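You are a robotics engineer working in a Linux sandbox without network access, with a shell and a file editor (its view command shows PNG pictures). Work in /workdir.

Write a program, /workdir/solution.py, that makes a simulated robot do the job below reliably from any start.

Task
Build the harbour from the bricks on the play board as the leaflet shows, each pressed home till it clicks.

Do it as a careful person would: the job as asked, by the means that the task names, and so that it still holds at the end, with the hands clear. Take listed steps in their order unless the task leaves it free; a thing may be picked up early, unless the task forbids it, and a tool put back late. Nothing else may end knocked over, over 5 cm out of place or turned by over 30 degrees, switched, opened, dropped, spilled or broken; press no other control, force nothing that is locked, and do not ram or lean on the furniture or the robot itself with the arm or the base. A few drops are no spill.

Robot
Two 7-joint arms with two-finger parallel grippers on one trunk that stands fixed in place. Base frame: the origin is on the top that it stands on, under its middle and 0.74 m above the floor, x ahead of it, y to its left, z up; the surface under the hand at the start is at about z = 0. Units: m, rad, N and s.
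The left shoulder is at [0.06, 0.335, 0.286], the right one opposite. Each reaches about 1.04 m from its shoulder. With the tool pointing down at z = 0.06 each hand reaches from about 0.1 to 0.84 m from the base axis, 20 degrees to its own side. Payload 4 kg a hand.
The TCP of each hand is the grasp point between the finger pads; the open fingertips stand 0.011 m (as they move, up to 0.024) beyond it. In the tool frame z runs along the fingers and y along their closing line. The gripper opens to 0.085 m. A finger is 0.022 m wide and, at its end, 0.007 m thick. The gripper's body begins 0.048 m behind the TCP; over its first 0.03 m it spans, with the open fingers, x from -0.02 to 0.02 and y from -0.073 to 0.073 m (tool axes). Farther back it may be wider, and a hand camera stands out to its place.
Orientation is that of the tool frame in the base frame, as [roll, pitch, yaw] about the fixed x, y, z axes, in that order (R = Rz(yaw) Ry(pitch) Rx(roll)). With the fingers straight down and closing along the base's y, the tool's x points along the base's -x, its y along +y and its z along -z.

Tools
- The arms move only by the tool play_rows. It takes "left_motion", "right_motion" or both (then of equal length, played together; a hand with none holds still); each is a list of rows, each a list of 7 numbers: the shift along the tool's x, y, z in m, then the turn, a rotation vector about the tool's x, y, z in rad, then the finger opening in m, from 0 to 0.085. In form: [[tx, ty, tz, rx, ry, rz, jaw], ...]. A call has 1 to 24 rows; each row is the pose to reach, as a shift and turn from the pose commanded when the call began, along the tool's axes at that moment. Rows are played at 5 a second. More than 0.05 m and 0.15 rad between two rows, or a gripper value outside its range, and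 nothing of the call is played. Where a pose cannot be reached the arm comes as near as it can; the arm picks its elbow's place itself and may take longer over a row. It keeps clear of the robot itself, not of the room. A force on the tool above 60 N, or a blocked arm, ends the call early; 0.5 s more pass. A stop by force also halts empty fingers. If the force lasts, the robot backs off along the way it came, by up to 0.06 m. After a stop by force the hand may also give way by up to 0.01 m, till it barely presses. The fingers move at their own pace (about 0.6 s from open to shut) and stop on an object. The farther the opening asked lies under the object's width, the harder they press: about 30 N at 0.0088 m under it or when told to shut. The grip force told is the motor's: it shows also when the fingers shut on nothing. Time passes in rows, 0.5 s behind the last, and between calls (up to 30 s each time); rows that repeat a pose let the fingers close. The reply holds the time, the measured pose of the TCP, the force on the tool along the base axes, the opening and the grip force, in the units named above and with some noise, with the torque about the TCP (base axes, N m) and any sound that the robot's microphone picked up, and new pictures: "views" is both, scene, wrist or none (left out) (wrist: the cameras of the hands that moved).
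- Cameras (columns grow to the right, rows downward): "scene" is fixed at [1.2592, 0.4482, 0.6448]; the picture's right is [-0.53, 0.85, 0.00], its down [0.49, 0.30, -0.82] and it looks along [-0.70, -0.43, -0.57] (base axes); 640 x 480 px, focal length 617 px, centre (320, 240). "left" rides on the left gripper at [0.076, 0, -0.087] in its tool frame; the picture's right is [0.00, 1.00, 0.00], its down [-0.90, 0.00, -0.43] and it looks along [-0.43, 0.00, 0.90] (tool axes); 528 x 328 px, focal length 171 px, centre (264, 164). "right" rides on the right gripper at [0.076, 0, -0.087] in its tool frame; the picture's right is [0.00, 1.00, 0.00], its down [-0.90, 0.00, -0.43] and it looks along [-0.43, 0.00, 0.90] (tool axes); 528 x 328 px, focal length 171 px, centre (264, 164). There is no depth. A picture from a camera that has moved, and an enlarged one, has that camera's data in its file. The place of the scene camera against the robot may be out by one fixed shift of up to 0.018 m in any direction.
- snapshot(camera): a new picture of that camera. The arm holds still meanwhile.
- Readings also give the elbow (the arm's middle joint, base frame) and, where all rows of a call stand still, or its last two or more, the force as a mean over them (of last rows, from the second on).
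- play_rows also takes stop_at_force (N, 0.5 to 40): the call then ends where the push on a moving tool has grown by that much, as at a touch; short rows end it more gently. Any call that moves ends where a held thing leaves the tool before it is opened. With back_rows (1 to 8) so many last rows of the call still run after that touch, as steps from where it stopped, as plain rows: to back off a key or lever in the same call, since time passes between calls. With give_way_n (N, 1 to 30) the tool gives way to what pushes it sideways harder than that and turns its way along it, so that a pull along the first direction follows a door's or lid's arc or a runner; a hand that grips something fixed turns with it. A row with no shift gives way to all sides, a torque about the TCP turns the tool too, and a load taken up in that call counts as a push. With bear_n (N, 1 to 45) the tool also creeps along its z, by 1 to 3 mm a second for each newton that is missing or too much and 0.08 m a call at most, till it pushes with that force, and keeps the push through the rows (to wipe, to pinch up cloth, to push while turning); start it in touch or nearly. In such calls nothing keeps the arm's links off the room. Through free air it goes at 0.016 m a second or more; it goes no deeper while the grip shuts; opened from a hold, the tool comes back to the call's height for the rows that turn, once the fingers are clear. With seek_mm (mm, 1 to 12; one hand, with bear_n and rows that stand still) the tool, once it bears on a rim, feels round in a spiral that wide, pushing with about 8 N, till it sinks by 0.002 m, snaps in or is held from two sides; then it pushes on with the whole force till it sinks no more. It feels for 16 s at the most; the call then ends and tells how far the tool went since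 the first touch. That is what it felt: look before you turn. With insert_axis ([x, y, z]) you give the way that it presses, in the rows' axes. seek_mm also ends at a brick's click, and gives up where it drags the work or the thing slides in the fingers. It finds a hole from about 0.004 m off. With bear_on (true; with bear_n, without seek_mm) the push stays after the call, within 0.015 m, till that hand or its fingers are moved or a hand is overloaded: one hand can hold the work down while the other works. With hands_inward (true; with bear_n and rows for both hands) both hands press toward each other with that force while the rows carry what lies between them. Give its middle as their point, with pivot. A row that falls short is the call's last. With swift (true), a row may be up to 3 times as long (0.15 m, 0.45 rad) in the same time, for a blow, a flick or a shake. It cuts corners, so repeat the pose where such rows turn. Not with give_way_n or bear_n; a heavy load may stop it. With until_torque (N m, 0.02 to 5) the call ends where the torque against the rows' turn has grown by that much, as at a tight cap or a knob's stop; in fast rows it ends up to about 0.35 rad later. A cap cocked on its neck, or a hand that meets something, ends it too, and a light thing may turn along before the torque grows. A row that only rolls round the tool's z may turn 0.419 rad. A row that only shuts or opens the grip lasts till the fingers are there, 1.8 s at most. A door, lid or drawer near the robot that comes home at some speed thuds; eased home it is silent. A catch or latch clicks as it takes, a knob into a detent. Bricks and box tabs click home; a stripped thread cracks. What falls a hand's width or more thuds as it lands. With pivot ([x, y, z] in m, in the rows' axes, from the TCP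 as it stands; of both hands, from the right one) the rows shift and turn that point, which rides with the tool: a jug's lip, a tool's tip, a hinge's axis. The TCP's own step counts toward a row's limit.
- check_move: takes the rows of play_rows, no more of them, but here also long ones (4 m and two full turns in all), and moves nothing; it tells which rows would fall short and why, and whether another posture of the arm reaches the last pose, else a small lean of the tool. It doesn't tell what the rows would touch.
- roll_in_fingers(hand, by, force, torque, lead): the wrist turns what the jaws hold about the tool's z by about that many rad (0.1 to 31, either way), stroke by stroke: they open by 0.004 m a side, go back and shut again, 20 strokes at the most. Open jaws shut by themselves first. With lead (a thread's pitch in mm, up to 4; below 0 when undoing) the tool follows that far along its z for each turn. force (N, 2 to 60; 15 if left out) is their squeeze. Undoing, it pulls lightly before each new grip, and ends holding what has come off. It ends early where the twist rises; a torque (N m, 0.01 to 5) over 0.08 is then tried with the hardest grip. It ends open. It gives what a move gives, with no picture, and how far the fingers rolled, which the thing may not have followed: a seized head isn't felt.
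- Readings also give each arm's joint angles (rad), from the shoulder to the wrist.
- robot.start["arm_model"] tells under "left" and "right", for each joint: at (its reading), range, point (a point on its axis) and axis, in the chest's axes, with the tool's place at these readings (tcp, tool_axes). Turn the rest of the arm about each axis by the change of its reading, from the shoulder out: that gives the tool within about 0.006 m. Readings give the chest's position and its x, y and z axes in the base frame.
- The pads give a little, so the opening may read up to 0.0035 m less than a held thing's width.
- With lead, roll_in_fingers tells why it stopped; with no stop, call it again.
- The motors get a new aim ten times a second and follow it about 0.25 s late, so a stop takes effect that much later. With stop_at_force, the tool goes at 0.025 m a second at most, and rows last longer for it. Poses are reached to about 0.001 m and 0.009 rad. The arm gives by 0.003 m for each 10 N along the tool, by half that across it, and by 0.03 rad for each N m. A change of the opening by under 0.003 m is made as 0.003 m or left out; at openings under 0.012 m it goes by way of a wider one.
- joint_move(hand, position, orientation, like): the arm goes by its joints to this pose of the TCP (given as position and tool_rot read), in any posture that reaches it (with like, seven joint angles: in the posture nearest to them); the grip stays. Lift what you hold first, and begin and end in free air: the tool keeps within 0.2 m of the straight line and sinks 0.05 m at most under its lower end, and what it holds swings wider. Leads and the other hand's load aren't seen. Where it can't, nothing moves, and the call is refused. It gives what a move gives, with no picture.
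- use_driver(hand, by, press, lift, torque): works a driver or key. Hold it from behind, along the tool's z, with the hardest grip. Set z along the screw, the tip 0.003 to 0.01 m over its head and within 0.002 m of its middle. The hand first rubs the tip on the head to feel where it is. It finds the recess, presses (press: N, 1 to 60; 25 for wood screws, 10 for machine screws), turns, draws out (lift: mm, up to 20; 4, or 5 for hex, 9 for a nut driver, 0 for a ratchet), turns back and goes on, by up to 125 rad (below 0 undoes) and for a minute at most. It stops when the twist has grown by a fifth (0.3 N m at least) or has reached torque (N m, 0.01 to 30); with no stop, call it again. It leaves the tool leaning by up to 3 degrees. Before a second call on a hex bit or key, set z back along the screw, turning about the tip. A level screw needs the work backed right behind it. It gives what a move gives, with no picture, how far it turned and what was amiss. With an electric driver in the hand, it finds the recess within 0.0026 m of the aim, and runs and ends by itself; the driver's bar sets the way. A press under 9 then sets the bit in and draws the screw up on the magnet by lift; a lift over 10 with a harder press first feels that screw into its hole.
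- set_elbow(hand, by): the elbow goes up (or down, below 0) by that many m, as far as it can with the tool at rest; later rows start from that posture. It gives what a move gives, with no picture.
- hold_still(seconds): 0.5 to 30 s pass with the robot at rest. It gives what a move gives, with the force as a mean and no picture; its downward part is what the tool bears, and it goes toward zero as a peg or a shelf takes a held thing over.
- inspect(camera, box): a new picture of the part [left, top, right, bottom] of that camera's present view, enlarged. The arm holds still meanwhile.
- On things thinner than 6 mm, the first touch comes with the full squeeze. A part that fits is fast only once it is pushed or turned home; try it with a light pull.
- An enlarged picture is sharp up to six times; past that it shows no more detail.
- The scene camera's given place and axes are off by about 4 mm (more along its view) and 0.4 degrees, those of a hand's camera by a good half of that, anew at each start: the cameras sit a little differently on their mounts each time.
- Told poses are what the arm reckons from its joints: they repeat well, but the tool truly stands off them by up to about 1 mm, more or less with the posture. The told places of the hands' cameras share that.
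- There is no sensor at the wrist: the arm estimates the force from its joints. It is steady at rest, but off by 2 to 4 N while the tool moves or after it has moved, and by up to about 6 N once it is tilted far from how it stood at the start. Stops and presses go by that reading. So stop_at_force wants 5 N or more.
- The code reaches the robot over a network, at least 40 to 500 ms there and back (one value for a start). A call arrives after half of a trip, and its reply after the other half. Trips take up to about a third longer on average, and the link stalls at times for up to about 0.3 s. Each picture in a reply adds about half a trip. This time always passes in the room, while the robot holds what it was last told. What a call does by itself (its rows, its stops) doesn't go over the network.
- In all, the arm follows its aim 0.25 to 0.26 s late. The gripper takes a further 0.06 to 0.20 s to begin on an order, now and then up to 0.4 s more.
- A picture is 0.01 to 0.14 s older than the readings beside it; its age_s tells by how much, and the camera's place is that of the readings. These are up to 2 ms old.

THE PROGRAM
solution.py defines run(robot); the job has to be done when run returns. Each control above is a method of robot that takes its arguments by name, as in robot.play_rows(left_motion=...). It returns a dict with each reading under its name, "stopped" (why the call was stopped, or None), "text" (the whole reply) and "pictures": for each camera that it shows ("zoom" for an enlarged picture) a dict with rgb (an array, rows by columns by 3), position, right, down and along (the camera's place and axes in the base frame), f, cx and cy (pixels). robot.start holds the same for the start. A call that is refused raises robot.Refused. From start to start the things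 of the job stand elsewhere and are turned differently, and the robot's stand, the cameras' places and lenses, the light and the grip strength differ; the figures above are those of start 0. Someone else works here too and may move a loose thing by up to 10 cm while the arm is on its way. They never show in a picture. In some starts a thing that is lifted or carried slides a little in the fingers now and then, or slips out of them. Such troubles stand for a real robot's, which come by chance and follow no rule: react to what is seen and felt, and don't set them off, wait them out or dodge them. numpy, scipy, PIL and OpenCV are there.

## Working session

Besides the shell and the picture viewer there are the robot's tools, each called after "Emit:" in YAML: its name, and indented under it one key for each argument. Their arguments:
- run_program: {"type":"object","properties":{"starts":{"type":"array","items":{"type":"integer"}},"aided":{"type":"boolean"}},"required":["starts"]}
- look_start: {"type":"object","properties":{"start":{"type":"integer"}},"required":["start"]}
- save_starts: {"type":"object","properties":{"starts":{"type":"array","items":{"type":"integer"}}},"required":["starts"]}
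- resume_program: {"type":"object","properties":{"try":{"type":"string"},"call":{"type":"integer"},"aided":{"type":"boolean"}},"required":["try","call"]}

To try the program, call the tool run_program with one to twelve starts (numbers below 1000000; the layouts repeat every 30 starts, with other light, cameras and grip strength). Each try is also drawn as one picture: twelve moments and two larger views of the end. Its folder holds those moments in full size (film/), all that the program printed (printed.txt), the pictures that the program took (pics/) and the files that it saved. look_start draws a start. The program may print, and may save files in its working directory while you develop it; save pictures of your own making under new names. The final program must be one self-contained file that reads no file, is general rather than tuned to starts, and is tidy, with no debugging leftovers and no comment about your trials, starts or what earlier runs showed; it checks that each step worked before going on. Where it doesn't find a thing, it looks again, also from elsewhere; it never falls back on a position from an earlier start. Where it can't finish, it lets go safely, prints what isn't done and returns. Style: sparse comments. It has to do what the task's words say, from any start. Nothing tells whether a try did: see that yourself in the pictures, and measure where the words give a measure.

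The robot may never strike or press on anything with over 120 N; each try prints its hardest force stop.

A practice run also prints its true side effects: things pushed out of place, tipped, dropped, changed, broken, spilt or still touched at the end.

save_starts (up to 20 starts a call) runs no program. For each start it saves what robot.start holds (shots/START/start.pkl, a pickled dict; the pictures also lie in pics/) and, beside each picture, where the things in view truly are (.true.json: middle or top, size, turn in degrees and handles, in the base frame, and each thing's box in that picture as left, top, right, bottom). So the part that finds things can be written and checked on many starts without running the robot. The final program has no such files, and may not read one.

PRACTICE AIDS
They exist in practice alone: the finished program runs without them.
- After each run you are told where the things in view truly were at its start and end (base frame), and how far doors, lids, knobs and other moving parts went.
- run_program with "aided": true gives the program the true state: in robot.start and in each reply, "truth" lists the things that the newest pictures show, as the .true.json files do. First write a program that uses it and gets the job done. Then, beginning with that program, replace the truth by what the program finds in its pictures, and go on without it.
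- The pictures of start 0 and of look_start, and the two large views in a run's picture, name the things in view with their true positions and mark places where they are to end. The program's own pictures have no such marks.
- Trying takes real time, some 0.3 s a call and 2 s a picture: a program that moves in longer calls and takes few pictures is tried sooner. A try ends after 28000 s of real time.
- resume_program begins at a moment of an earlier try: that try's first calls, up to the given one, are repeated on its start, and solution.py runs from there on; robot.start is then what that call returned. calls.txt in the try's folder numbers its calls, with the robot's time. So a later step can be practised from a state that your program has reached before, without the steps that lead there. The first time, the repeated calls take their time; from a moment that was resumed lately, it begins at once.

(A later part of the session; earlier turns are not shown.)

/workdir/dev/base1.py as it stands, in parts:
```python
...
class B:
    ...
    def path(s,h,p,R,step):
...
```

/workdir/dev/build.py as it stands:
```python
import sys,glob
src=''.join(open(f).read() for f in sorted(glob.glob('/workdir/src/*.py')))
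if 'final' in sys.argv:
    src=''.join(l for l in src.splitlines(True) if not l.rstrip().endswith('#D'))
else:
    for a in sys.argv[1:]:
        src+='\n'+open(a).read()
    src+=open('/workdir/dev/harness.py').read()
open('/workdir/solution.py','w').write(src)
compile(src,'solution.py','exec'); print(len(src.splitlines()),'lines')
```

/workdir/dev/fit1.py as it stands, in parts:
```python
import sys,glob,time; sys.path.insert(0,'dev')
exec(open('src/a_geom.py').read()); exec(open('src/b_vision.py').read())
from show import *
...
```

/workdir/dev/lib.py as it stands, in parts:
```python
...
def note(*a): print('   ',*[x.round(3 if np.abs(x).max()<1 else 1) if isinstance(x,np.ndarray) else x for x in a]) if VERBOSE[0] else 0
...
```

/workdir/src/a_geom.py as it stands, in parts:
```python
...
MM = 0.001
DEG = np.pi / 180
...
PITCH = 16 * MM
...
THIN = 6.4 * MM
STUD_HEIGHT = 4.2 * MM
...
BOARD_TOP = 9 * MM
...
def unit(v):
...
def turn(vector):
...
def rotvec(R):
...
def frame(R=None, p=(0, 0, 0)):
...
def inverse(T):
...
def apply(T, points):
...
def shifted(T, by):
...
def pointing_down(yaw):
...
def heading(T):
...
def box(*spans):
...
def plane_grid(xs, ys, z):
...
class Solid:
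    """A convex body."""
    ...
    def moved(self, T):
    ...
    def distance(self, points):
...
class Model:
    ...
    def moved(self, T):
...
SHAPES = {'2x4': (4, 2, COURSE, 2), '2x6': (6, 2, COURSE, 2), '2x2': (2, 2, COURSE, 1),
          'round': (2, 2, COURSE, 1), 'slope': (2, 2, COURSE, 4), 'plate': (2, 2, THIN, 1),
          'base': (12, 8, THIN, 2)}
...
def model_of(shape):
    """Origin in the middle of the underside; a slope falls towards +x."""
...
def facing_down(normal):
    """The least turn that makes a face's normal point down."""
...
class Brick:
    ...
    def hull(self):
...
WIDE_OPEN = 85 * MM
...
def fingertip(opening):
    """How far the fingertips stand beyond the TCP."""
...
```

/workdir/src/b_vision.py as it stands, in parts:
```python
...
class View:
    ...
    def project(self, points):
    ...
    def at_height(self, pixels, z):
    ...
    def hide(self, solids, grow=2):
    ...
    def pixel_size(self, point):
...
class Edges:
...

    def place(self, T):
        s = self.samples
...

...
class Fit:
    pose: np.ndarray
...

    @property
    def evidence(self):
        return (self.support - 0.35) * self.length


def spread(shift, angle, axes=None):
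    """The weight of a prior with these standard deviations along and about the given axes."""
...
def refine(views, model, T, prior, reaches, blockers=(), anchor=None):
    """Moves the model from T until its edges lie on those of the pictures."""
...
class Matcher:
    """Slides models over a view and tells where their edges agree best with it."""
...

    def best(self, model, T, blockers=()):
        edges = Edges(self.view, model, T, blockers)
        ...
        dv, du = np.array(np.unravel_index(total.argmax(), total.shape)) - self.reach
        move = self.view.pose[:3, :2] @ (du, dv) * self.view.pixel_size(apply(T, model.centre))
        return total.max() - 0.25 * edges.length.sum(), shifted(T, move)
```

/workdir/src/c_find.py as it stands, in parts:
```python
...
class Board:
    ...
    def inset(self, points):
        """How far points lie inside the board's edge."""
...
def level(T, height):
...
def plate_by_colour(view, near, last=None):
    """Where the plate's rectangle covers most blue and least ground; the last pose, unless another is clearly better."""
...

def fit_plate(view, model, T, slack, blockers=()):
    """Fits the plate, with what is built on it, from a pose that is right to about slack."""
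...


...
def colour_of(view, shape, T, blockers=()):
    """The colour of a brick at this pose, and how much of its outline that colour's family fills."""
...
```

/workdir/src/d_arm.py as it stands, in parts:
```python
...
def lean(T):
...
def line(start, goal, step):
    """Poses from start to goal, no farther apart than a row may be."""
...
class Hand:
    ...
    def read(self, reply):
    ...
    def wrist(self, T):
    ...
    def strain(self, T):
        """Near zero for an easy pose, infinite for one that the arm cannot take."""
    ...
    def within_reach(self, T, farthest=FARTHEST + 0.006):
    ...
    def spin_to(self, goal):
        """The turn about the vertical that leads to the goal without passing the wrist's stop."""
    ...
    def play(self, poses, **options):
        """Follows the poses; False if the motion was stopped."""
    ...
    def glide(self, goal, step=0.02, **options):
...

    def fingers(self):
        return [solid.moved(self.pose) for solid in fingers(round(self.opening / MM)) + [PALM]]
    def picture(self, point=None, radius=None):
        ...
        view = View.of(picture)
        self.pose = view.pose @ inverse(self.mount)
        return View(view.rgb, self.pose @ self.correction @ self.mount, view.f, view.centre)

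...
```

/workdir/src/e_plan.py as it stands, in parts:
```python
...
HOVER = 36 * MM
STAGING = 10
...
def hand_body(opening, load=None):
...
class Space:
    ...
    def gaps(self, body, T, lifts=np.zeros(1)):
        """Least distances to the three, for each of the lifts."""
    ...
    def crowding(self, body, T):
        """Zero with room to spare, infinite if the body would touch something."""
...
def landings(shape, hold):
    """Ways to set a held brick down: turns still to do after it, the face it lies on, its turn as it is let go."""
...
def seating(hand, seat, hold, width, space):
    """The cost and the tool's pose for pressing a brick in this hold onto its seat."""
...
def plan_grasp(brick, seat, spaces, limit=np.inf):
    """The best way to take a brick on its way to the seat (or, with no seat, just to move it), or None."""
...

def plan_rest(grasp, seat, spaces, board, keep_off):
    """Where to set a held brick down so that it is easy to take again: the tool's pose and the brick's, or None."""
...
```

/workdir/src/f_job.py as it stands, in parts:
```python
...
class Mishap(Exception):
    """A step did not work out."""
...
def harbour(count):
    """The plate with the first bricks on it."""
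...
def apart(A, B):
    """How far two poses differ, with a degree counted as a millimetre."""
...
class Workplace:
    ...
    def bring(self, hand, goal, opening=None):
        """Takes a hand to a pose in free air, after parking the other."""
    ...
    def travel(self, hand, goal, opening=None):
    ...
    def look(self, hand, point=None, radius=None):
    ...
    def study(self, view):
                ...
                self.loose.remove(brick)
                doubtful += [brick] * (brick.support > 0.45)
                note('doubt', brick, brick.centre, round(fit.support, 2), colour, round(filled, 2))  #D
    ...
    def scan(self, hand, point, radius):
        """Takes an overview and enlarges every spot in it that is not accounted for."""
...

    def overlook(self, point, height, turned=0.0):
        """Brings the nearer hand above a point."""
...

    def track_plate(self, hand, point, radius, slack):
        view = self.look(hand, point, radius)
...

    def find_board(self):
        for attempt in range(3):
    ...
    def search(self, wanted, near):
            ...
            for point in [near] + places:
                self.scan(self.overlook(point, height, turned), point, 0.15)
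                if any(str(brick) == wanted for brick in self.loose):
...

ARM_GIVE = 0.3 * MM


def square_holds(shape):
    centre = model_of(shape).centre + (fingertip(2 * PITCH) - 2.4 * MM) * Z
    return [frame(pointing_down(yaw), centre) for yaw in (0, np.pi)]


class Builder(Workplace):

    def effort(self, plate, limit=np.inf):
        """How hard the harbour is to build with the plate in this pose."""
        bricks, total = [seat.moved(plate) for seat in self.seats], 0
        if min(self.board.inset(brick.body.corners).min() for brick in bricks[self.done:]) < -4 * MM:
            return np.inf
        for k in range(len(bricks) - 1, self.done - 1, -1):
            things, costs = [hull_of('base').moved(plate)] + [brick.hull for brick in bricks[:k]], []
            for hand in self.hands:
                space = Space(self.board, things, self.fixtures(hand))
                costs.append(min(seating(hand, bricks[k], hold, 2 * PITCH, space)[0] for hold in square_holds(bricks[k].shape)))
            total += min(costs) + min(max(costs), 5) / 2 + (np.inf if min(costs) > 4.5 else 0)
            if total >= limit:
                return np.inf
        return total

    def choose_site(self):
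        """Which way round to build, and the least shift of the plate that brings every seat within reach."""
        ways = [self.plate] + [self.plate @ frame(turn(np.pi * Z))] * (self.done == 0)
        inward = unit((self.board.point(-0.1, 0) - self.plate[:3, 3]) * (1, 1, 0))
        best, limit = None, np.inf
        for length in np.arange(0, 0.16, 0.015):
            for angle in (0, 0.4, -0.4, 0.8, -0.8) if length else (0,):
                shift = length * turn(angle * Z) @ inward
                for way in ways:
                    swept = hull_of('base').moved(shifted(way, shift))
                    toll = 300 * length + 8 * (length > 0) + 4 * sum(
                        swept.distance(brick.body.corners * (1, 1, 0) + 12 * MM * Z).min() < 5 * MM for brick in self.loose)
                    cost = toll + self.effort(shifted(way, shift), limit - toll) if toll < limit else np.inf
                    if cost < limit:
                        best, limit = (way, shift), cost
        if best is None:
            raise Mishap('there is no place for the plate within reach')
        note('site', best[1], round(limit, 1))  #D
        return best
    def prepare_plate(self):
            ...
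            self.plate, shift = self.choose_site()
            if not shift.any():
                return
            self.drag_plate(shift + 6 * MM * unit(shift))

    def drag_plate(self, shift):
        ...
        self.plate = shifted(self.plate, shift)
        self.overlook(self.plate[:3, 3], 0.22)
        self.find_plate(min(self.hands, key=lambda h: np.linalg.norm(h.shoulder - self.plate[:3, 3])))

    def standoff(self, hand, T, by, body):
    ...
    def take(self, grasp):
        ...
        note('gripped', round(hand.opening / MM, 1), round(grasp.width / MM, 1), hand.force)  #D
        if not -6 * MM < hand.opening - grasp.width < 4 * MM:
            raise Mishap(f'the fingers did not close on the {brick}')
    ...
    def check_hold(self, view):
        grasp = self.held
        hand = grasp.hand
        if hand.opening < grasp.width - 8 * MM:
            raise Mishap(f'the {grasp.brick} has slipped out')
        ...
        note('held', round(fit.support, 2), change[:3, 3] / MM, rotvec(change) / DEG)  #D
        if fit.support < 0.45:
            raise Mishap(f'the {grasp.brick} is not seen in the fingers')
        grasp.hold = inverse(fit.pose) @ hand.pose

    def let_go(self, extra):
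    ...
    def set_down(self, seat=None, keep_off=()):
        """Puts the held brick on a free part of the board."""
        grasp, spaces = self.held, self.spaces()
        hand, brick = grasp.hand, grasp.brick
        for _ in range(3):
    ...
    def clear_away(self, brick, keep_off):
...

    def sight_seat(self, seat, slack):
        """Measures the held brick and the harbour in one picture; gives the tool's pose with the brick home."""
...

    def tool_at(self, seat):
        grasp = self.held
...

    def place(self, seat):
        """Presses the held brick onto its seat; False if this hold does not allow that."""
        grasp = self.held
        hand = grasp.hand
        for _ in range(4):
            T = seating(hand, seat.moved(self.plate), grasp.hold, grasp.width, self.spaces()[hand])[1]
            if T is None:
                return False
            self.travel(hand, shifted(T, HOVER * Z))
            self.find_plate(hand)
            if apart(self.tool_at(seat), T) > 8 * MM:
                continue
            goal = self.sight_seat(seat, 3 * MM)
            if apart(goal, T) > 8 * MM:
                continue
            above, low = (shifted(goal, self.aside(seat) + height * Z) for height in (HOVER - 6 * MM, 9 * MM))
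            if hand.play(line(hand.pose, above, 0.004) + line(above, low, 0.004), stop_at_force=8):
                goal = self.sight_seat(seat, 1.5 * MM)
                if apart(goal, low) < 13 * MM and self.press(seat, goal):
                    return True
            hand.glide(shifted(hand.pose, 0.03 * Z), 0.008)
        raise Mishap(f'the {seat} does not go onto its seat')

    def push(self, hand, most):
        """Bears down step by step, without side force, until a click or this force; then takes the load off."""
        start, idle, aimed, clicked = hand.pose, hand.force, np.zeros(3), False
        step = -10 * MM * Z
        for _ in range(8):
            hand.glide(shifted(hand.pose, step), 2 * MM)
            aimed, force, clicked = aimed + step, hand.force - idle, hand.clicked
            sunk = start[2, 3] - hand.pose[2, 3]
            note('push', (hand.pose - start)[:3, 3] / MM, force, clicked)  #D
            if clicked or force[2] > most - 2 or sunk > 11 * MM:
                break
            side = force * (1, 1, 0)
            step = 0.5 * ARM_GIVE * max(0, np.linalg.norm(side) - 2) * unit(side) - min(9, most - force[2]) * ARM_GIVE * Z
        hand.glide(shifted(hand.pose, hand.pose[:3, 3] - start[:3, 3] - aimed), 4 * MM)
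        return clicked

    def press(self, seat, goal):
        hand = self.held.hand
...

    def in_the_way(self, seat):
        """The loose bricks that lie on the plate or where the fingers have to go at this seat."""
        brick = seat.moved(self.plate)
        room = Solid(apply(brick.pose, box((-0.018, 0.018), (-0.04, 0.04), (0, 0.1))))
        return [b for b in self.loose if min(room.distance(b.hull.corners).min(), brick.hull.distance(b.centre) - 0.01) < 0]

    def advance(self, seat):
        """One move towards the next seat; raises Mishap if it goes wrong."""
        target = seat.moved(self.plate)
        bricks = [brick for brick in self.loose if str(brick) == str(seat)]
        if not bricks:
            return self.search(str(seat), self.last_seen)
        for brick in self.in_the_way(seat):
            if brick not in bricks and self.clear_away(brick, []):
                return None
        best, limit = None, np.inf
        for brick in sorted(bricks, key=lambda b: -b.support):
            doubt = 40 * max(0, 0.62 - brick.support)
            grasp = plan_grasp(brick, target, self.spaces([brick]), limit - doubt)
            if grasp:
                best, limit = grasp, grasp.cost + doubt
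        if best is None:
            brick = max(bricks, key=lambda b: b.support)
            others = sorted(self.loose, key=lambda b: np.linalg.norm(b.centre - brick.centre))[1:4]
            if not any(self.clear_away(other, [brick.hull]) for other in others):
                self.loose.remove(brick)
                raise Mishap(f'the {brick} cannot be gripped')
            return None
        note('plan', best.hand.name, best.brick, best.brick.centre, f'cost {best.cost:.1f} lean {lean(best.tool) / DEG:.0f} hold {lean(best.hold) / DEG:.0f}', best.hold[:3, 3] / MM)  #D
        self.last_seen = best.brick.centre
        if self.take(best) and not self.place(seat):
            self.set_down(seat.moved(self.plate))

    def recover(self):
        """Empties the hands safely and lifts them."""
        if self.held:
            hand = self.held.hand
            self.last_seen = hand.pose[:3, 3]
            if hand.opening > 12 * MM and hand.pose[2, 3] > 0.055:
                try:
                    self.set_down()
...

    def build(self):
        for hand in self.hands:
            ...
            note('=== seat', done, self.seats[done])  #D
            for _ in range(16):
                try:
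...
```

View /workdir/v/a.png

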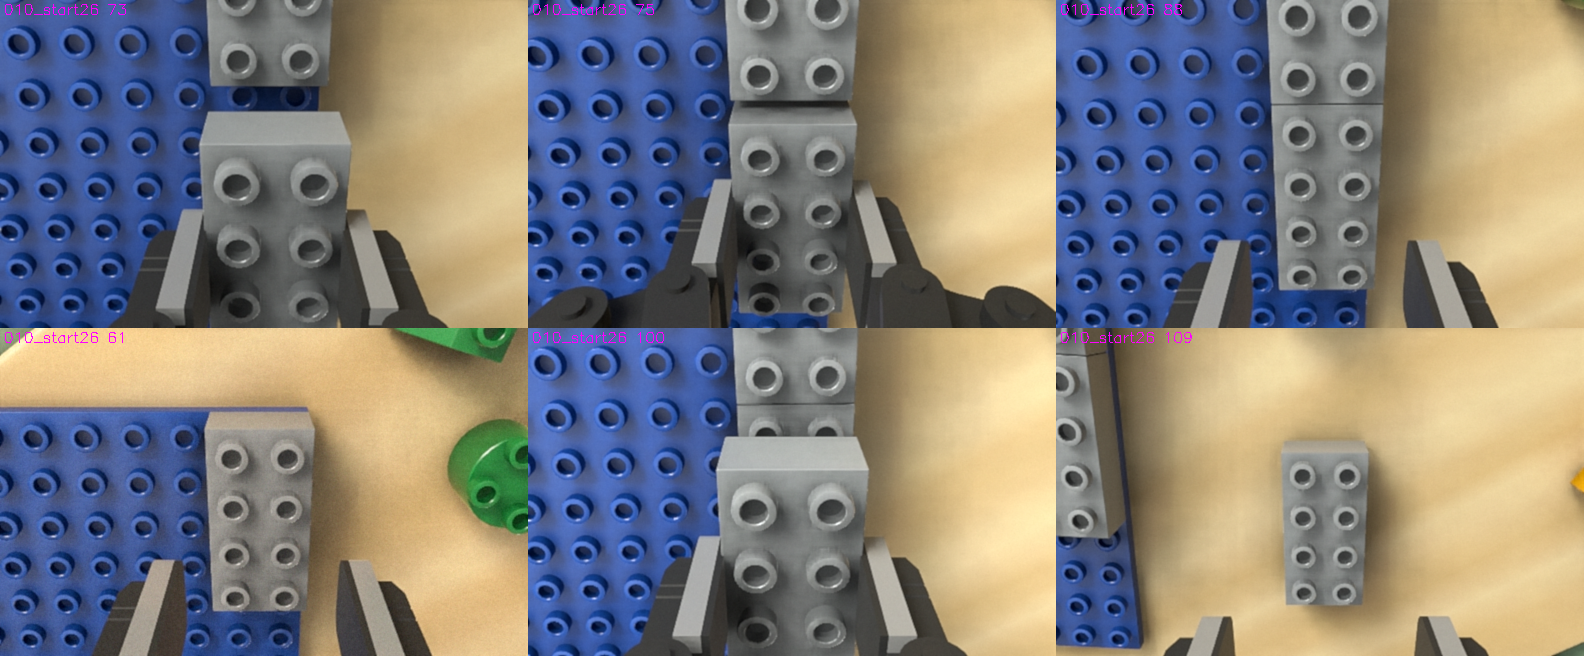

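```bash
cd /workdir && export OMP_NUM_THREADS=1; cat > dev/ed.py <<'EOF'
def sub(path,old,new,count=1):
    p='/workdir/src/'+path; s=open(p).read()
    assert old in s,(path,old[:70]); open(p,'w').write(s.replace(old,new,count))
def span(path,first,after,new):
    p='/workdir/src/'+path; s=open(p).read()
    a=s.index(first); b=s.index(after,a+1) if after else len(s)
    open(p,'w').write(s[:a]+new+s[b:])
EOF
python3 - <<'EOF'
import sys; sys.path.insert(0,'dev')
from ed import *
sub('d_arm.py',"        self.pose = view.pose @ inverse(self.mount)\n","")
span('c_find.py','def fit_plate(','HUES =','''def fit_plate(view, model, T, point, blockers=()):
    """Fits the plate, with what is built on it, round a point; the pose given has to be right to half a stud."""
    T, prior = level(T, BOARD_TOP), spread([0.01, 0.01, 0.001], [0.003, 0.003, 0.1])
    fine = max(1.0, 0.3 * MM / view.pixel_size(point))
    fit = refine([view], model, T, prior, fine * np.array([3, 2.5, 2, 1.5, 1.5, 1.5]), blockers)
    if fit.support > 0.7:
        return fit
    pixel = max(0.7 * MM, view.pixel_size(point))
    crop = view.crop(point, min(0.12, 200 * view.pixel_size(point)), pixel)
    matcher, tries = Matcher(crop, np.zeros_like(crop.usable), round(7 * MM / pixel)), []
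    for yaw in np.array([0, -1.5, 1.5, -3, 3, -5, 5]) * DEG:
        turned = frame(turn(yaw * Z), point - turn(yaw * Z) @ point) @ T
        score, found = matcher.best(model, turned, blockers, point)
        seen = crop.project(point + (found - turned)[:3, 3])
        tries.append((score, shifted(turned, crop.at_height(seen, point[2]) - point)))
    found = max(tries, key=lambda t: t[0])[1]
    other = refine([view], model, found, prior, fine * np.array([4, 3, 3, 2.5, 2, 2, 1.5, 1.5, 1.5]), blockers)
    return max(fit, other, key=lambda f: f.support)


''')
sub('b_vision.py',"def best(self, model, T, blockers=()):","def best(self, model, T, blockers=(), point=None):")
sub('b_vision.py',"""        move = self.view.pose[:3, :2] @ (du, dv) * self.view.pixel_size(apply(T, model.centre))
""","""        point = apply(T, model.centre) if point is None else point
        move = self.view.pose[:3, :2] @ (du, dv) * self.view.pixel_size(point)
""")
span('e_plan.py','def plan_rest(',None,'''def square_holds(shape):
    """The plain holds from straight above."""
    place = model_of(shape).centre + (fingertip(2 * PITCH) - (1.2 if shape == 'plate' else 2.4) * MM) * Z
    return [frame(pointing_down(yaw), place) for yaw in np.arange(4) * np.pi / 2 if SHAPES[shape][3] == 1 or yaw % np.pi == 0]


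def plan_rest(grasp, seat, spaces, board, keep_off):
    """Where to set a held brick down so that it is easy to take again: the tool's pose and the brick's, or None."""
    hand, shape, space = grasp.hand, grasp.brick.shape, spaces[grasp.hand]
    model = model_of(shape)
    spots = apply(board.pose, plane_grid(*(np.arange(-h, h, 0.02) for h in board.half), BOARD_TOP).reshape(-1, 3))
    spots = spots[board.inset(spots) > model.radius + 0.015]
    things = [Solid(None, planes) for planes in space.solids.planes[:space.count]]
    room = np.min([solid.distance(spots + 4 * MM * Z) for solid in things]
                  + [solid.distance(spots + 4 * MM * Z) - 0.025 for solid in keep_off], 0) - model.radius
    aim = hand.pose[:3, 3] if seat is None else (hand.pose[:3, 3] + seat.centre) / 2
    costs = 6 * np.linalg.norm((spots - aim)[:, :2], axis=1) + 150 * np.maximum(0.03 - room, 0)
    costs += 30 * np.maximum(model.radius + 0.07 - board.inset(spots), 0)
    onward = [] if seat is None else [(taker, hold, seating(taker, seat, hold, 2 * PITCH, spaces[taker])[0])
                                      for taker in spaces for hold in square_holds(shape)]
    onward = [way for way in onward if way[2] < np.inf]
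    body, ways = hand_body(min(grasp.width + 10 * MM, WIDE_OPEN)), []
    for turns, face, R, short in landings(shape, grasp.hold):
        for spot, cost in zip(spots[room > 5 * MM], costs[room > 5 * MM]):
            ways += [(cost + STAGING * (turns + short / 3), turns, spot, yaw, R, face) for yaw in range(0, 360, 30)]
    best, limit = None, np.inf
    for cost, turns, spot, yaw, R, face in sorted(ways, key=lambda way: way[0]):
        if cost >= limit:
            break
        T = resting(model, turn(yaw * DEG * Z) @ R, spot) @ grasp.hold
        pose = resting(model, turn(yaw * DEG * Z) @ facing_down(face), spot)
        cost += max(hand.strain(T), hand.strain(shifted(T, 0.04 * Z)))
        if cost < limit and onward and turns == 0:
            after, taker, hold = min(((taker.strain(pose @ hold) + toll, taker, hold) for taker, hold, toll in onward),
                                     key=lambda way: way[0])
            if cost + after < limit:
                after += spaces[taker].crowding(hand_body(46 * MM), pose @ hold)
            cost += min(after, STAGING) - min(way[2] for way in onward)
        if cost < limit:
            T = shifted(T, max(0, 1.5 * MM - space.gaps(body, T)[2][0]) * Z)
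            cost += space.crowding(body, T)
        if cost < limit:
            best, limit = (T, pose), cost
    return best
''')
sub('e_plan.py','def square_holds(','''def resting(model, R, spot):
    """The pose of a brick in this attitude with its lowest point at the spot's height."""
    return frame(R, spot - ((model.outline - model.centre) @ R[2]).min() * Z - R @ model.centre)


def square_holds(''')
span('f_job.py','def square_holds(','class Builder','')
sub('f_job.py',"ARM_GIVE = 0.3 * MM\n","POISE = 6.5 * MM\n")
sub('f_job.py',"doubtful += [brick] * (brick.support > 0.45)","doubtful += [brick] if brick.support > 0.45 else []")
span('f_job.py','    def track_plate(','    def find_board(','''    def track_plate(self, view, point, count=None):
        """Corrects the plate's pose from a picture; False if the picture does not bear it out."""
        model = harbour(self.done if count is None else count)
        blockers = [brick.body for brick in self.loose if np.linalg.norm(brick.centre - point) < 0.15]
        fit = fit_plate(view, model, self.plate, (*point[:2], BOARD_TOP + THIN) * np.ones(3), blockers)
        note('plate', round(fit.support, 2), round(fit.length, 2), (inverse(self.plate) @ fit.pose)[:3, 3] / MM)  #D
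        if fit.support > 0.42:
            self.plate = fit.pose
        return fit.support > 0.42

    def find_plate(self, hand, afresh=False):
        """Finds the plate in the hand's wide view, however far it has moved."""
        wide, last = self.look(hand), self.plate
        wide.hide([brick.hull for brick in self.loose if wide.pixel_size(brick.centre) > 0])
        rough = plate_by_colour(wide, self.board.point(0, 0) if last is None else last[:3, 3], last)
        if rough is None:
            raise Mishap('the base plate is not in sight')
        if rough is not last or afresh:
            self.plate = rough
            if not self.track_plate(self.look(hand, rough[:3, 3], 0.11), rough[:3, 3]):
                raise Mishap('the base plate is not clearly seen')

    def review_plate(self):
        """Looks at the plate from above, for its pose and for bricks that lie on it."""
        centre = self.plate[:3, 3]
        hand = self.overlook(centre, 0.24, WIDE_OPEN if self.held is None else None)
        self.find_plate(hand, True)
        self.scan(hand, self.plate[:3, 3], 0.12)
        return hand

''')
span('f_job.py','    def overlook(','    def track_plate(','''    def overlook(self, point, height, opening=WIDE_OPEN, turned=0.0):
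        """Brings the nearer hand above a point, or the one that holds a brick."""
        hand = self.held.hand if self.held else min(self.hands, key=lambda h: np.linalg.norm(h.shoulder - point))
        yaw = np.arctan2(*(point - hand.shoulder)[1::-1]) + turned
        self.bring(hand, hand.within_reach(frame(pointing_down(yaw), (*point[:2], height)), 0.695), opening)
        return hand

''')
sub('f_job.py',"self.overlook(point, height, turned)","self.overlook(point, height, turned=turned)")
sub('f_job.py',"""        self.overlook(self.plate[:3, 3], 0.22)
        self.find_plate(min(self.hands, key=lambda h: np.linalg.norm(h.shoulder - self.plate[:3, 3])))
""","        self.review_plate()\n")
span('f_job.py','    def sight_seat(','    def tool_at(','''    def sight_seat(self, seat):
        """Measures the held brick and the harbour in one picture; gives the tool's pose with the brick home."""
        point = apply(self.plate, seat.centre)
        view = self.look(self.held.hand, point + 12 * MM * Z, 0.055)
        self.check_hold(view)
        return self.tool_at(seat) if self.track_plate(view, point) else None

''')
span('f_job.py','    def place(','    def in_the_way(','''    def place(self, seat):
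        """Presses the held brick onto its seat; False if this hold does not allow that."""
        grasp, failures = self.held, 0
        hand = grasp.hand
        for _ in range(7):
            T = seating(hand, seat.moved(self.plate), grasp.hold, grasp.width, self.spaces()[hand])[1]
            if T is None or self.in_the_way(seat):
                return False
            self.travel(hand, shifted(T, HOVER * Z))
            self.find_plate(hand)
            goal = self.tool_at(seat)
            if apart(goal, T) < 8 * MM:
                goal = self.sight_seat(seat)
            if goal is not None and apart(goal, T) > 8 * MM:
                continue
            if goal is not None and self.insert(seat, goal):
                return True
            hand.glide(hand.within_reach(shifted(hand.pose, 0.03 * Z)), 0.008)
            failures += 1
            if goal is None or failures % 2 == 0:
                self.review_plate()
        raise Mishap(f'the {seat} does not go onto its seat')

    def insert(self, seat, goal):
        hand = self.held.hand
        above, low = (shifted(goal, self.aside(seat) + height * Z) for height in (HOVER - 6 * MM, 9 * MM))
        if not hand.play(line(hand.pose, above, 0.004) + line(above, low, 0.004) + [low], stop_at_force=9):
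            return False
        goal = self.sight_seat(seat)
        if goal is None or apart(goal, low) > 14 * MM:
            return False
        poised = shifted(goal, POISE * Z)
        for _ in range(3):
            hand.glide(poised)
            note('poised', (hand.pose - poised)[:3, 3] / MM, rotvec(inverse(poised) @ hand.pose) / DEG)  #D
            if np.linalg.norm((hand.pose - poised)[:2, 3]) < 0.6 * MM:
                break
        clicked = hand.press(goal, 38)
        if not clicked:
            goal = self.sight_seat(seat)
            note('no click', None if goal is None else (hand.pose - goal)[:3, 3] / MM)  #D
            if goal is None or np.linalg.norm((hand.pose - goal)[:2, 3]) > 0.9 * MM or (hand.pose - goal)[2, 3] > 4.5 * MM:
                return False
        self.let_go(7 * MM)
        hand.glide(hand.within_reach(shifted(hand.pose, 0.045 * Z)), 0.012)
        self.finish(hand, seat, clicked)
        return True

    def finish(self, hand, seat, clicked):
        """Makes sure that a brick which was let go is on its seat and home."""
        for _ in range(3):
            proud = self.standing_proud(hand, seat)
            if proud is None:
                self.find_plate(self.overlook(apply(self.plate, seat.centre), seat.centre[2] + 0.16))
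                proud = self.standing_proud(hand, seat)
            if proud is None:
                break
            if proud < (2.2 if clicked else 0.7) * MM:
                self.done += 1
                return
            clicked = self.tamp(hand, seat)
        raise Mishap(f'the {seat} is not home on its seat')

    def standing_proud(self, hand, seat):
        """How far a brick stands above its seat, or None if it is not there."""
        point = apply(self.plate, seat.centre)
        view = self.look(hand, point, 0.06)
        crop = view.crop(point, seat.model.radius + 12 * MM, 0.3 * MM)
        view.hide([seat.moved(self.plate).hull], 3 * MM / view.pixel_size(point))
        if not self.track_plate(view, point):
            return None
        brick = seat.moved(self.plate)
        prior = spread([0.5 * MM, 0.5 * MM, 3 * MM], [0.03, 0.03, 0.01], brick.pose)
        fit = max((refine([crop], brick.model, shifted(brick.pose, lift * Z), prior, (4, 3, 2, 2, 1.5, 1.5), self.blockers(brick))
                   for lift in (0, 3 * MM)), key=lambda fit: fit.support)
        off = apply(inverse(brick.pose) @ fit.pose, brick.model.centre) - brick.model.centre
        note('seated', round(fit.support, 2), off / MM, rotvec(inverse(brick.pose) @ fit.pose) / DEG)  #D
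        right = colour_of(crop, seat.shape, fit.pose, self.blockers(brick))[0] == seat.colour
        return off[2] if right and fit.support > 0.4 and np.linalg.norm(off[:2]) < 2 * MM else None

    def tamp(self, hand, seat):
        """Presses on a brick's studs with the shut fingertips."""
        brick, opening = seat.moved(self.plate), 9 * MM
        top = apply(brick.pose, brick.model.studs.mean(0) + (STUD_HEIGHT + fingertip(opening)) * Z)
        ways = [frame(pointing_down(heading(brick.pose) + k * np.pi / 2), top)
                for k in ((0, 2) if seat.shape == 'slope' else range(4))]
        space = self.spaces()[hand]
        T = min(ways, key=lambda T: hand.strain(T) + space.crowding(hand_body(opening), T) + abs(hand.spin_to(T)) / 3)
        self.travel(hand, hand.within_reach(shifted(T, 0.03 * Z)), opening)
        hand.glide(shifted(T, POISE * Z), 4 * MM, stop_at_force=9)
        clicked = hand.press(T, 52)
        hand.jaw = 0.05
        hand.play([shifted(hand.pose, 0.015 * Z), hand.within_reach(shifted(hand.pose, 0.04 * Z))] * 1)
        return clicked

''')
sub('d_arm.py','    def fingers(self):','''    def press(self, home, most):
        """Bears down towards a pose by steps, until a click or this force; then takes the load off."""
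        start, idle = self.pose[:3, 3], self.force
        # The arm yields outwards under a push from below, which is made up for.
        bear = -Z - 0.2 * unit(self.wrist(home) * (1, 1, 0))
        touch = shifted(home, 3 * MM * Z)
        aim = shifted(touch, 8 * MM * bear)
        self.play(line(self.pose, touch, 2 * MM) + line(touch, aim, 2.2 * MM))
        for _ in range(7):
            force, off = self.force - idle, (self.pose - home)[:3, 3]
            note('press', off / MM, force, self.clicked)  #D
            if self.clicked or force[2] > most - 2 or off[2] < -3 * MM:
                break
            give = np.clip((self.pose - aim)[2, 3] / max(force[2], 5), 0.3 * MM, 0.7 * MM)
            side = force * (1, 1, 0)
            step = give * min(8, most - force[2]) * bear - 0.4 * off * (1, 1, 0)
            step += 0.15 * MM * max(0, np.linalg.norm(side) - 2.5) * unit(side)
            aim = shifted(aim, step)
            self.glide(shifted(self.pose, step), 3 * MM)
        clicked = self.clicked
        self.glide(shifted(self.pose, (self.pose - aim)[:3, 3]), 6 * MM)
        return clicked

    def fingers(self):''')
sub('d_arm.py',"start, idle = self.pose[:3, 3], self.force","idle = self.force")
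span('f_job.py','    def in_the_way(','    def build(','''    def in_the_way(self, seat):
        """The loose bricks that lie on the plate or where the fingers have to go at this seat."""
        brick, base = seat.moved(self.plate), self.base()[0]
        room = Solid(apply(brick.pose, box((-0.016, 0.016), (-0.038, 0.038), (0, 0.1))))
        return [b for b in self.loose if room.distance(b.hull.corners).min() < 0
                or base.distance(b.centre * (1, 1, 0) + 12 * MM * Z) < 0]

    def advance(self, seat):
        """One move towards the next seat; raises Mishap if it goes wrong."""
        if self.held:
            if str(self.held.brick) != str(seat) or not self.place(seat):
                self.set_down(seat.moved(self.plate) if str(self.held.brick) == str(seat) else None)
            return
        if apart(self.plate, self.site) > 0.015:
            self.prepare_plate()
        target = seat.moved(self.plate)
        bricks = [brick for brick in self.loose if str(brick) == str(seat)]
        if not bricks:
            self.search(str(seat), self.last_seen)
            return
        bricks = [brick for brick in self.in_the_way(seat) if brick in bricks] or bricks
        for brick in self.in_the_way(seat):
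            if brick not in bricks and self.clear_away(brick, [target.hull]):
                return
        best, limit = None, np.inf
        for brick in sorted(bricks, key=lambda b: -b.support):
            doubt = 40 * max(0, 0.62 - brick.support)
            grasp = plan_grasp(brick, target, self.spaces([brick]), limit - doubt)
            if grasp:
                best, limit = grasp, grasp.cost + doubt
        if best is None:
            brick = max(bricks, key=lambda b: b.support)
            others = sorted(self.loose, key=lambda b: np.linalg.norm(b.centre - brick.centre))[1:4]
            others = [b for b in others if np.linalg.norm(b.centre - brick.centre) < 0.08]
            if not any(self.clear_away(other, [brick.hull]) for other in others):
                self.loose.remove(brick)
                raise Mishap(f'the {brick} cannot be gripped')
            return
        note('plan', best.hand.name, best.brick, best.brick.centre, f'cost {best.cost:.1f} lean {lean(best.tool) / DEG:.0f} hold {lean(best.hold) / DEG:.0f}', best.hold[:3, 3] / MM)  #D
        self.last_seen = best.brick.centre
        self.take(best)

    def recover(self):
        """Lifts the hands, and notes a brick that has been lost."""
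        if self.held and not self.held.secure:
            self.last_seen = self.held.hand.pose[:3, 3]
            self.let_go(0.045 if self.held.hand.opening < 0.01 else 12 * MM)
        for hand in self.hands:
            if hand.pose[2, 3] < 0.16:
                hand.glide(hand.within_reach(shifted(hand.pose, 0.05 * Z)), 0.012)

''')
sub('f_job.py',"""            if not shift.any():
                return
""","""            self.site = self.plate
            if not shift.any():
                return
""")
sub('f_job.py',"for _ in range(16):","for _ in range(30):")
sub('e_plan.py','''    @property
    def load(self):''','''    @property
    def secure(self):
        return -6 * MM < self.hand.opening - self.width < 4 * MM

    @property
    def load(self):''')
sub('f_job.py',"if not -6 * MM < hand.opening - grasp.width < 4 * MM:","if not grasp.secure:")
sub('f_job.py',"if hand.opening < grasp.width - 8 * MM:","if not grasp.secure:")
sub('f_job.py',"""        if fit.support < 0.45:
            raise Mishap(f'the {grasp.brick} is not seen in the fingers')
""","""        if fit.support < 0.45:
            self.set_down()
            raise Mishap(f'the {grasp.brick} is not seen in the fingers')
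""")
sub('f_job.py',"grasp, spaces = self.held, self.spaces()\n","grasp = self.held\n")
sub('f_job.py',"""] * 1)""","])")
EOF
cat > dev/log.sh <<'EOF'
#!/bin/bash
# short summary of runs: dev/log.sh 011
for d in /workdir/runs/$1_*; do echo "## $(basename $d) seats $(grep -c '=== seat' $d/log.txt) $(tail -1 $d/log.txt)"; grep -E '!!|Error|REFUSED|SOUND|no click|short|stopped' $d/log.txt | cut -c1-${2:-150} | head -${3:-14}; done
EOF
chmod +x dev/log.sh; python3 dev/build.py
```

```text
1957 lines
```

Emit:
run_program:
  starts: [0,12,26]
  aided: true

```text
start 0: the program ran to its end; ended at 809 s after 531 calls; force stops 6, the hardest at 82 N; side effects: none; picture: runs/011_start0/film.png
truly, at the start (base frame, m): blue base plate middle [0.537, 0.02, 0.014], turned -23.0 degrees; grey two-by-four brick middle [0.485, 0.316, 0.021], turned -70.0 degrees; grey two-by-four brick middle [0.543, -0.272, 0.021], turned 89.0 degrees; grey two-by-four brick middle [0.578, 0.395, 0.019], turned -64.0 degrees; red two-by-four brick middle [0.627, 0.19, 0.021], turned -171.0 degrees; yellow two-by-four brick middle [0.474, -0.167, 0.021], turned 94.0 degrees; white round brick middle [0.704, 0.374, 0.021], turned -91.0 degrees; red two-by-four brick middle [0.448, -0.264, 0.021], turned 177.0 degrees; red round brick middle [0.66, -0.228, 0.021], turned 166.0 degrees; green two-by-two sloped brick middle [0.645, -0.15, 0.021], turned 135.0 degrees; green two-by-two sloped brick middle [0.689, -0.295, 0.021], turned 167.0 degrees; black two-by-two sloped brick middle [0.562, -0.157, 0.021], turned -137.0 degrees; black two-by-two sloped brick middle [0.607, 0.286, 0.021], turned 23.0 degrees; white round brick middle [0.612, -0.223, 0.021], turned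 92.0 degrees; yellow two-by-two brick middle [0.545, 0.228, 0.021], turned -86.0 degrees; red two-by-two building plate middle [0.72, -0.393, 0.01], turned -72.0 degrees
truly, at the end (base frame, m): blue base plate middle [0.584, -0.025, 0.014], turned -27.0 degrees; grey two-by-four brick middle [0.619, -0.097, 0.027], turned -27.0 degrees; grey two-by-four brick middle [0.562, -0.068, 0.027], turned -27.0 degrees; grey two-by-four brick middle [0.505, -0.04, 0.027], turned -27.0 degrees; red two-by-four brick middle [0.619, -0.097, 0.046], turned 153.0 degrees; yellow two-by-four brick middle [0.562, -0.068, 0.046], turned 153.0 degrees; white round brick middle [0.491, -0.032, 0.046], turned -117.0 degrees; red two-by-four brick middle [0.62, -0.097, 0.066], turned 153.0 degrees; red round brick middle [0.491, -0.032, 0.066], turned 153.0 degrees; green two-by-two sloped brick middle [0.577, -0.075, 0.066], turned -26.0 degrees; green two-by-two sloped brick middle [0.548, -0.061, 0.066], turned 153.0 degrees; black two-by-two sloped brick middle [0.605, -0.09, 0.085], turned 153.0 degrees; black two-by-two sloped brick middle [0.634, -0.104, 0.085], turned -27.0 degrees; white round brick middle [0.491, -0.032, 0.085], turned 153.0 degrees; yellow two-by-two brick middle [0.491, -0.032, 0.104], turned -117.0 degrees; red two-by-two building plate middle [0.491, -0.032, 0.117], turned 63.0 degrees
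the grey 2x4 cannot be gripped; trying again
the grey 2x4 cannot be gripped; trying again
the grey 2x4 cannot be gripped; trying again
the grey 2x4 cannot be gripped; trying again
the grey 2x4 cannot be gripped; trying again
the grey 2x4 cannot be gripped; trying again
the grey 2x4 cannot be gripped; trying again
the base plate is not clearly seen; trying again
the base plate is not clearly seen; trying again
the base plate is not clearly seen; trying again
the left hand was stopped on its way; trying again
the left hand was stopped on its way; trying again
the left hand was stopped on its way; trying again
the left hand was stopped on its way; trying again
the left hand was stopped on its way; trying again
the left hand was stopped on its way; trying again
the left hand fell short; trying again
the left hand fell short; trying again
the left hand fell short; trying again
the left hand fell short; trying again
the left hand fell short; trying again
the left hand fell short; trying again
the left hand fell short; trying again
the left hand fell short; trying again
the left hand fell short; trying again
the left hand fell short; trying again
the left hand fell short; trying again
the left hand fell short; trying again
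the left hand fell short; trying again
the left hand fell short; trying again
the left hand fell short; trying again
the left hand fell short; trying again
the left hand fell short; trying again
the left hand fell short; trying again
the left hand fell short; trying again
the left hand fell short; trying again
Stopped: the orange 2x6 could not be set.
Not set: orange 2x6, green round, white 2x2, white slope, black round.
[531 809] real 1472 cpu 72

start 12: the program ran to its end; ended at 584 s after 465 calls; force stops 0; side effects: none; picture: runs/011_start12/film.png
truly, at the start (base frame, m): blue base plate middle [0.571, -0.064, 0.014], turned 15.0 degrees; grey two-by-four brick middle [0.696, 0.397, 0.018], turned -29.0 degrees; grey two-by-four brick middle [0.481, -0.399, 0.016], turned 0.0 degrees; grey two-by-four brick middle [0.673, 0.309, 0.021], turned 90.0 degrees; red two-by-four brick middle [0.57, 0.393, 0.019], turned -102.0 degrees; yellow two-by-four brick middle [0.481, -0.24, 0.021], turned -87.0 degrees; white round brick middle [0.495, 0.378, 0.021], turned 116.0 degrees; red two-by-four brick middle [0.477, -0.315, 0.021], turned -28.0 degrees; red round brick middle [0.709, -0.265, 0.021], turned -134.0 degrees; green two-by-two sloped brick middle [0.717, -0.157, 0.021], turned -132.0 degrees; green two-by-two sloped brick middle [0.547, -0.347, 0.021], turned 90.0 degrees; black two-by-two sloped brick middle [0.637, -0.221, 0.021], turned 135.0 degrees; black two-by-two sloped brick middle [0.562, 0.156, 0.021], turned 0.0 degrees; white round brick middle [0.624, -0.284, 0.021], turned -71.0 degrees; yellow two-by-two brick middle [0.589, 0.228, 0.021], turned 44.0 degrees; red two-by-two building plate middle [0.563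, -0.281, 0.014], turned -80.0 degrees
truly, at the end (base frame, m): blue base plate middle [0.577, -0.064, 0.014], turned 14.0 degrees; grey two-by-four brick middle [0.503, -0.034, 0.027], turned 14.0 degrees; grey two-by-four brick middle [0.628, -0.002, 0.027], turned 14.0 degrees; grey two-by-four brick middle [0.566, -0.018, 0.027], turned -166.0 degrees; red two-by-four brick middle [0.504, -0.034, 0.066], turned 14.0 degrees; yellow two-by-four brick middle [0.566, -0.018, 0.046], turned -166.0 degrees; white round brick middle [0.45, 0.026, 0.021], turned 120.0 degrees; red two-by-four brick middle [0.504, -0.034, 0.046], turned 14.0 degrees; red round brick middle [0.643, 0.002, 0.066], turned -76.0 degrees; green two-by-two sloped brick middle [0.55, -0.022, 0.066], turned -166.0 degrees; green two-by-two sloped brick middle [0.581, -0.014, 0.066], turned 14.0 degrees; black two-by-two sloped brick middle [0.488, -0.037, 0.085], turned -166.0 degrees; black two-by-two sloped brick middle [0.519, -0.03, 0.085], turned 14.0 degrees; white round brick middle [0.643, 0.002, 0.046], turned -76.0 degrees; yellow two-by-two brick middle [0.589, 0.228, 0.021], turned 44.0 degrees; red two-by-two building plate middle [0.563, -0.281, 0.014], turned -80.0 degrees
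the base plate is not in sight; trying again
the base plate is not in sight; trying again
the base plate is not in sight; trying again
the base plate is not in sight; trying again
the base plate is not in sight; trying again
the base plate is not in sight; trying again
the base plate is not in sight; trying again
the base plate is not in sight; trying again
the base plate is not in sight; trying again
the base plate is not in sight; trying again
the base plate is not in sight; trying again
the base plate is not in sight; trying again
the base plate is not in sight; trying again
the base plate is not in sight; trying again
the base plate is not in sight; trying again
the base plate is not in sight; trying again
the base plate is not in sight; trying again
the base plate is not in sight; trying again
the base plate is not in sight; trying again
the base plate is not in sight; trying again
the base plate is not in sight; trying again
the base plate is not in sight; trying again
the base plate is not in sight; trying again
the base plate is not in sight; trying again
the base plate is not in sight; trying again
the base plate is not in sight; trying again
the base plate is not in sight; trying again
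the base plate is not in sight; trying again
the base plate is not in sight; trying again
Stopped: the white round could not be set.
Not set: white round, yellow 2x2, red plate, orange 2x6, green round, white 2x2, white slope, black round.
[465 584] real 1024 cpu 39

start 26: the program ran to its end; ended at 825 s after 542 calls; force stops 0; side effects: none; picture: runs/011_start26/film.png
truly, at the start (base frame, m): blue base plate middle [0.607, 0.002, 0.014], turned -34.0 degrees; grey two-by-four brick middle [0.609, 0.307, 0.021], turned -91.0 degrees; grey two-by-four brick middle [0.717, -0.185, 0.021], turned 83.0 degrees; grey two-by-four brick middle [0.675, 0.344, 0.021], turned -119.0 degrees; red two-by-four brick middle [0.507, 0.359, 0.021], turned 119.0 degrees; yellow two-by-four brick middle [0.449, -0.229, 0.021], turned -155.0 degrees; white round brick middle [0.53, 0.28, 0.021], turned -156.0 degrees; red two-by-four brick middle [0.436, -0.363, 0.021], turned 29.0 degrees; red round brick middle [0.667, -0.226, 0.021], turned 175.0 degrees; green two-by-two sloped brick middle [0.659, -0.16, 0.021], turned 40.0 degrees; green two-by-two sloped brick middle [0.517, -0.398, 0.018], turned 112.0 degrees; black two-by-two sloped brick middle [0.54, -0.264, 0.021], turned 47.0 degrees; black two-by-two sloped brick middle [0.587, 0.171, 0.021], turned 129.0 degrees; white round brick middle [0.601, -0.27, 0.021], turned 150.0 degrees; yellow two-by-two brick middle [0.601, 0.393, 0.019], turned 26.0 degrees; red two-by-two building plate middle [0.725, -0.328, 0.013], turned -63.0 degrees
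truly, at the end (base frame, m): blue base plate middle [0.567, 0.028, 0.014], turned -28.0 degrees; grey two-by-four brick middle [0.488, 0.016, 0.027], turned -28.0 degrees; grey two-by-four brick middle [0.6, -0.044, 0.027], turned -28.0 degrees; grey two-by-four brick middle [0.544, -0.014, 0.027], turned 152.0 degrees; red two-by-four brick middle [0.601, -0.044, 0.066], turned 152.0 degrees; yellow two-by-four brick middle [0.544, -0.014, 0.046], turned 152.0 degrees; white round brick middle [0.474, 0.024, 0.046], turned 152.0 degrees; red two-by-four brick middle [0.601, -0.044, 0.046], turned -28.0 degrees; red round brick middle [0.473, 0.024, 0.066], turned -118.0 degrees; green two-by-two sloped brick middle [0.558, -0.022, 0.066], turned -28.0 degrees; green two-by-two sloped brick middle [0.53, -0.007, 0.066], turned 152.0 degrees; black two-by-two sloped brick middle [0.615, -0.051, 0.085], turned -28.0 degrees; black two-by-two sloped brick middle [0.587, -0.036, 0.085], turned 152.0 degrees; white round brick middle [0.473, 0.024, 0.085], turned 152.0 degrees; yellow two-by-two brick middle [0.473, 0.023, 0.104], turned 62.0 degrees; red two-by-two building plate middle [0.473, 0.023, 0.117], turned -28.0 degrees
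the fingers did not close on the green slope; trying again
the base plate is not clearly seen; trying again
the left hand was stopped on its way; trying again
the right hand fell short; trying again
the right hand fell short; trying again
the right hand fell short; trying again
the right hand fell short; trying again
the right hand fell short; trying again
the right hand fell short; trying again
the right hand fell short; trying again
the right hand fell short; trying again
the right hand fell short; trying again
the right hand fell short; trying again
the right hand fell short; trying again
the right hand fell short; trying again
the right hand fell short; trying again
the right hand fell short; trying again
the right hand fell short; trying again
the right hand fell short; trying again
the right hand fell short; trying again
the right hand fell short; trying again
Stopped: the orange 2x6 could not be set.
Not set: orange 2x6, green round, white 2x2, white slope, black round.
[542 825] real 1367 cpu 224
```

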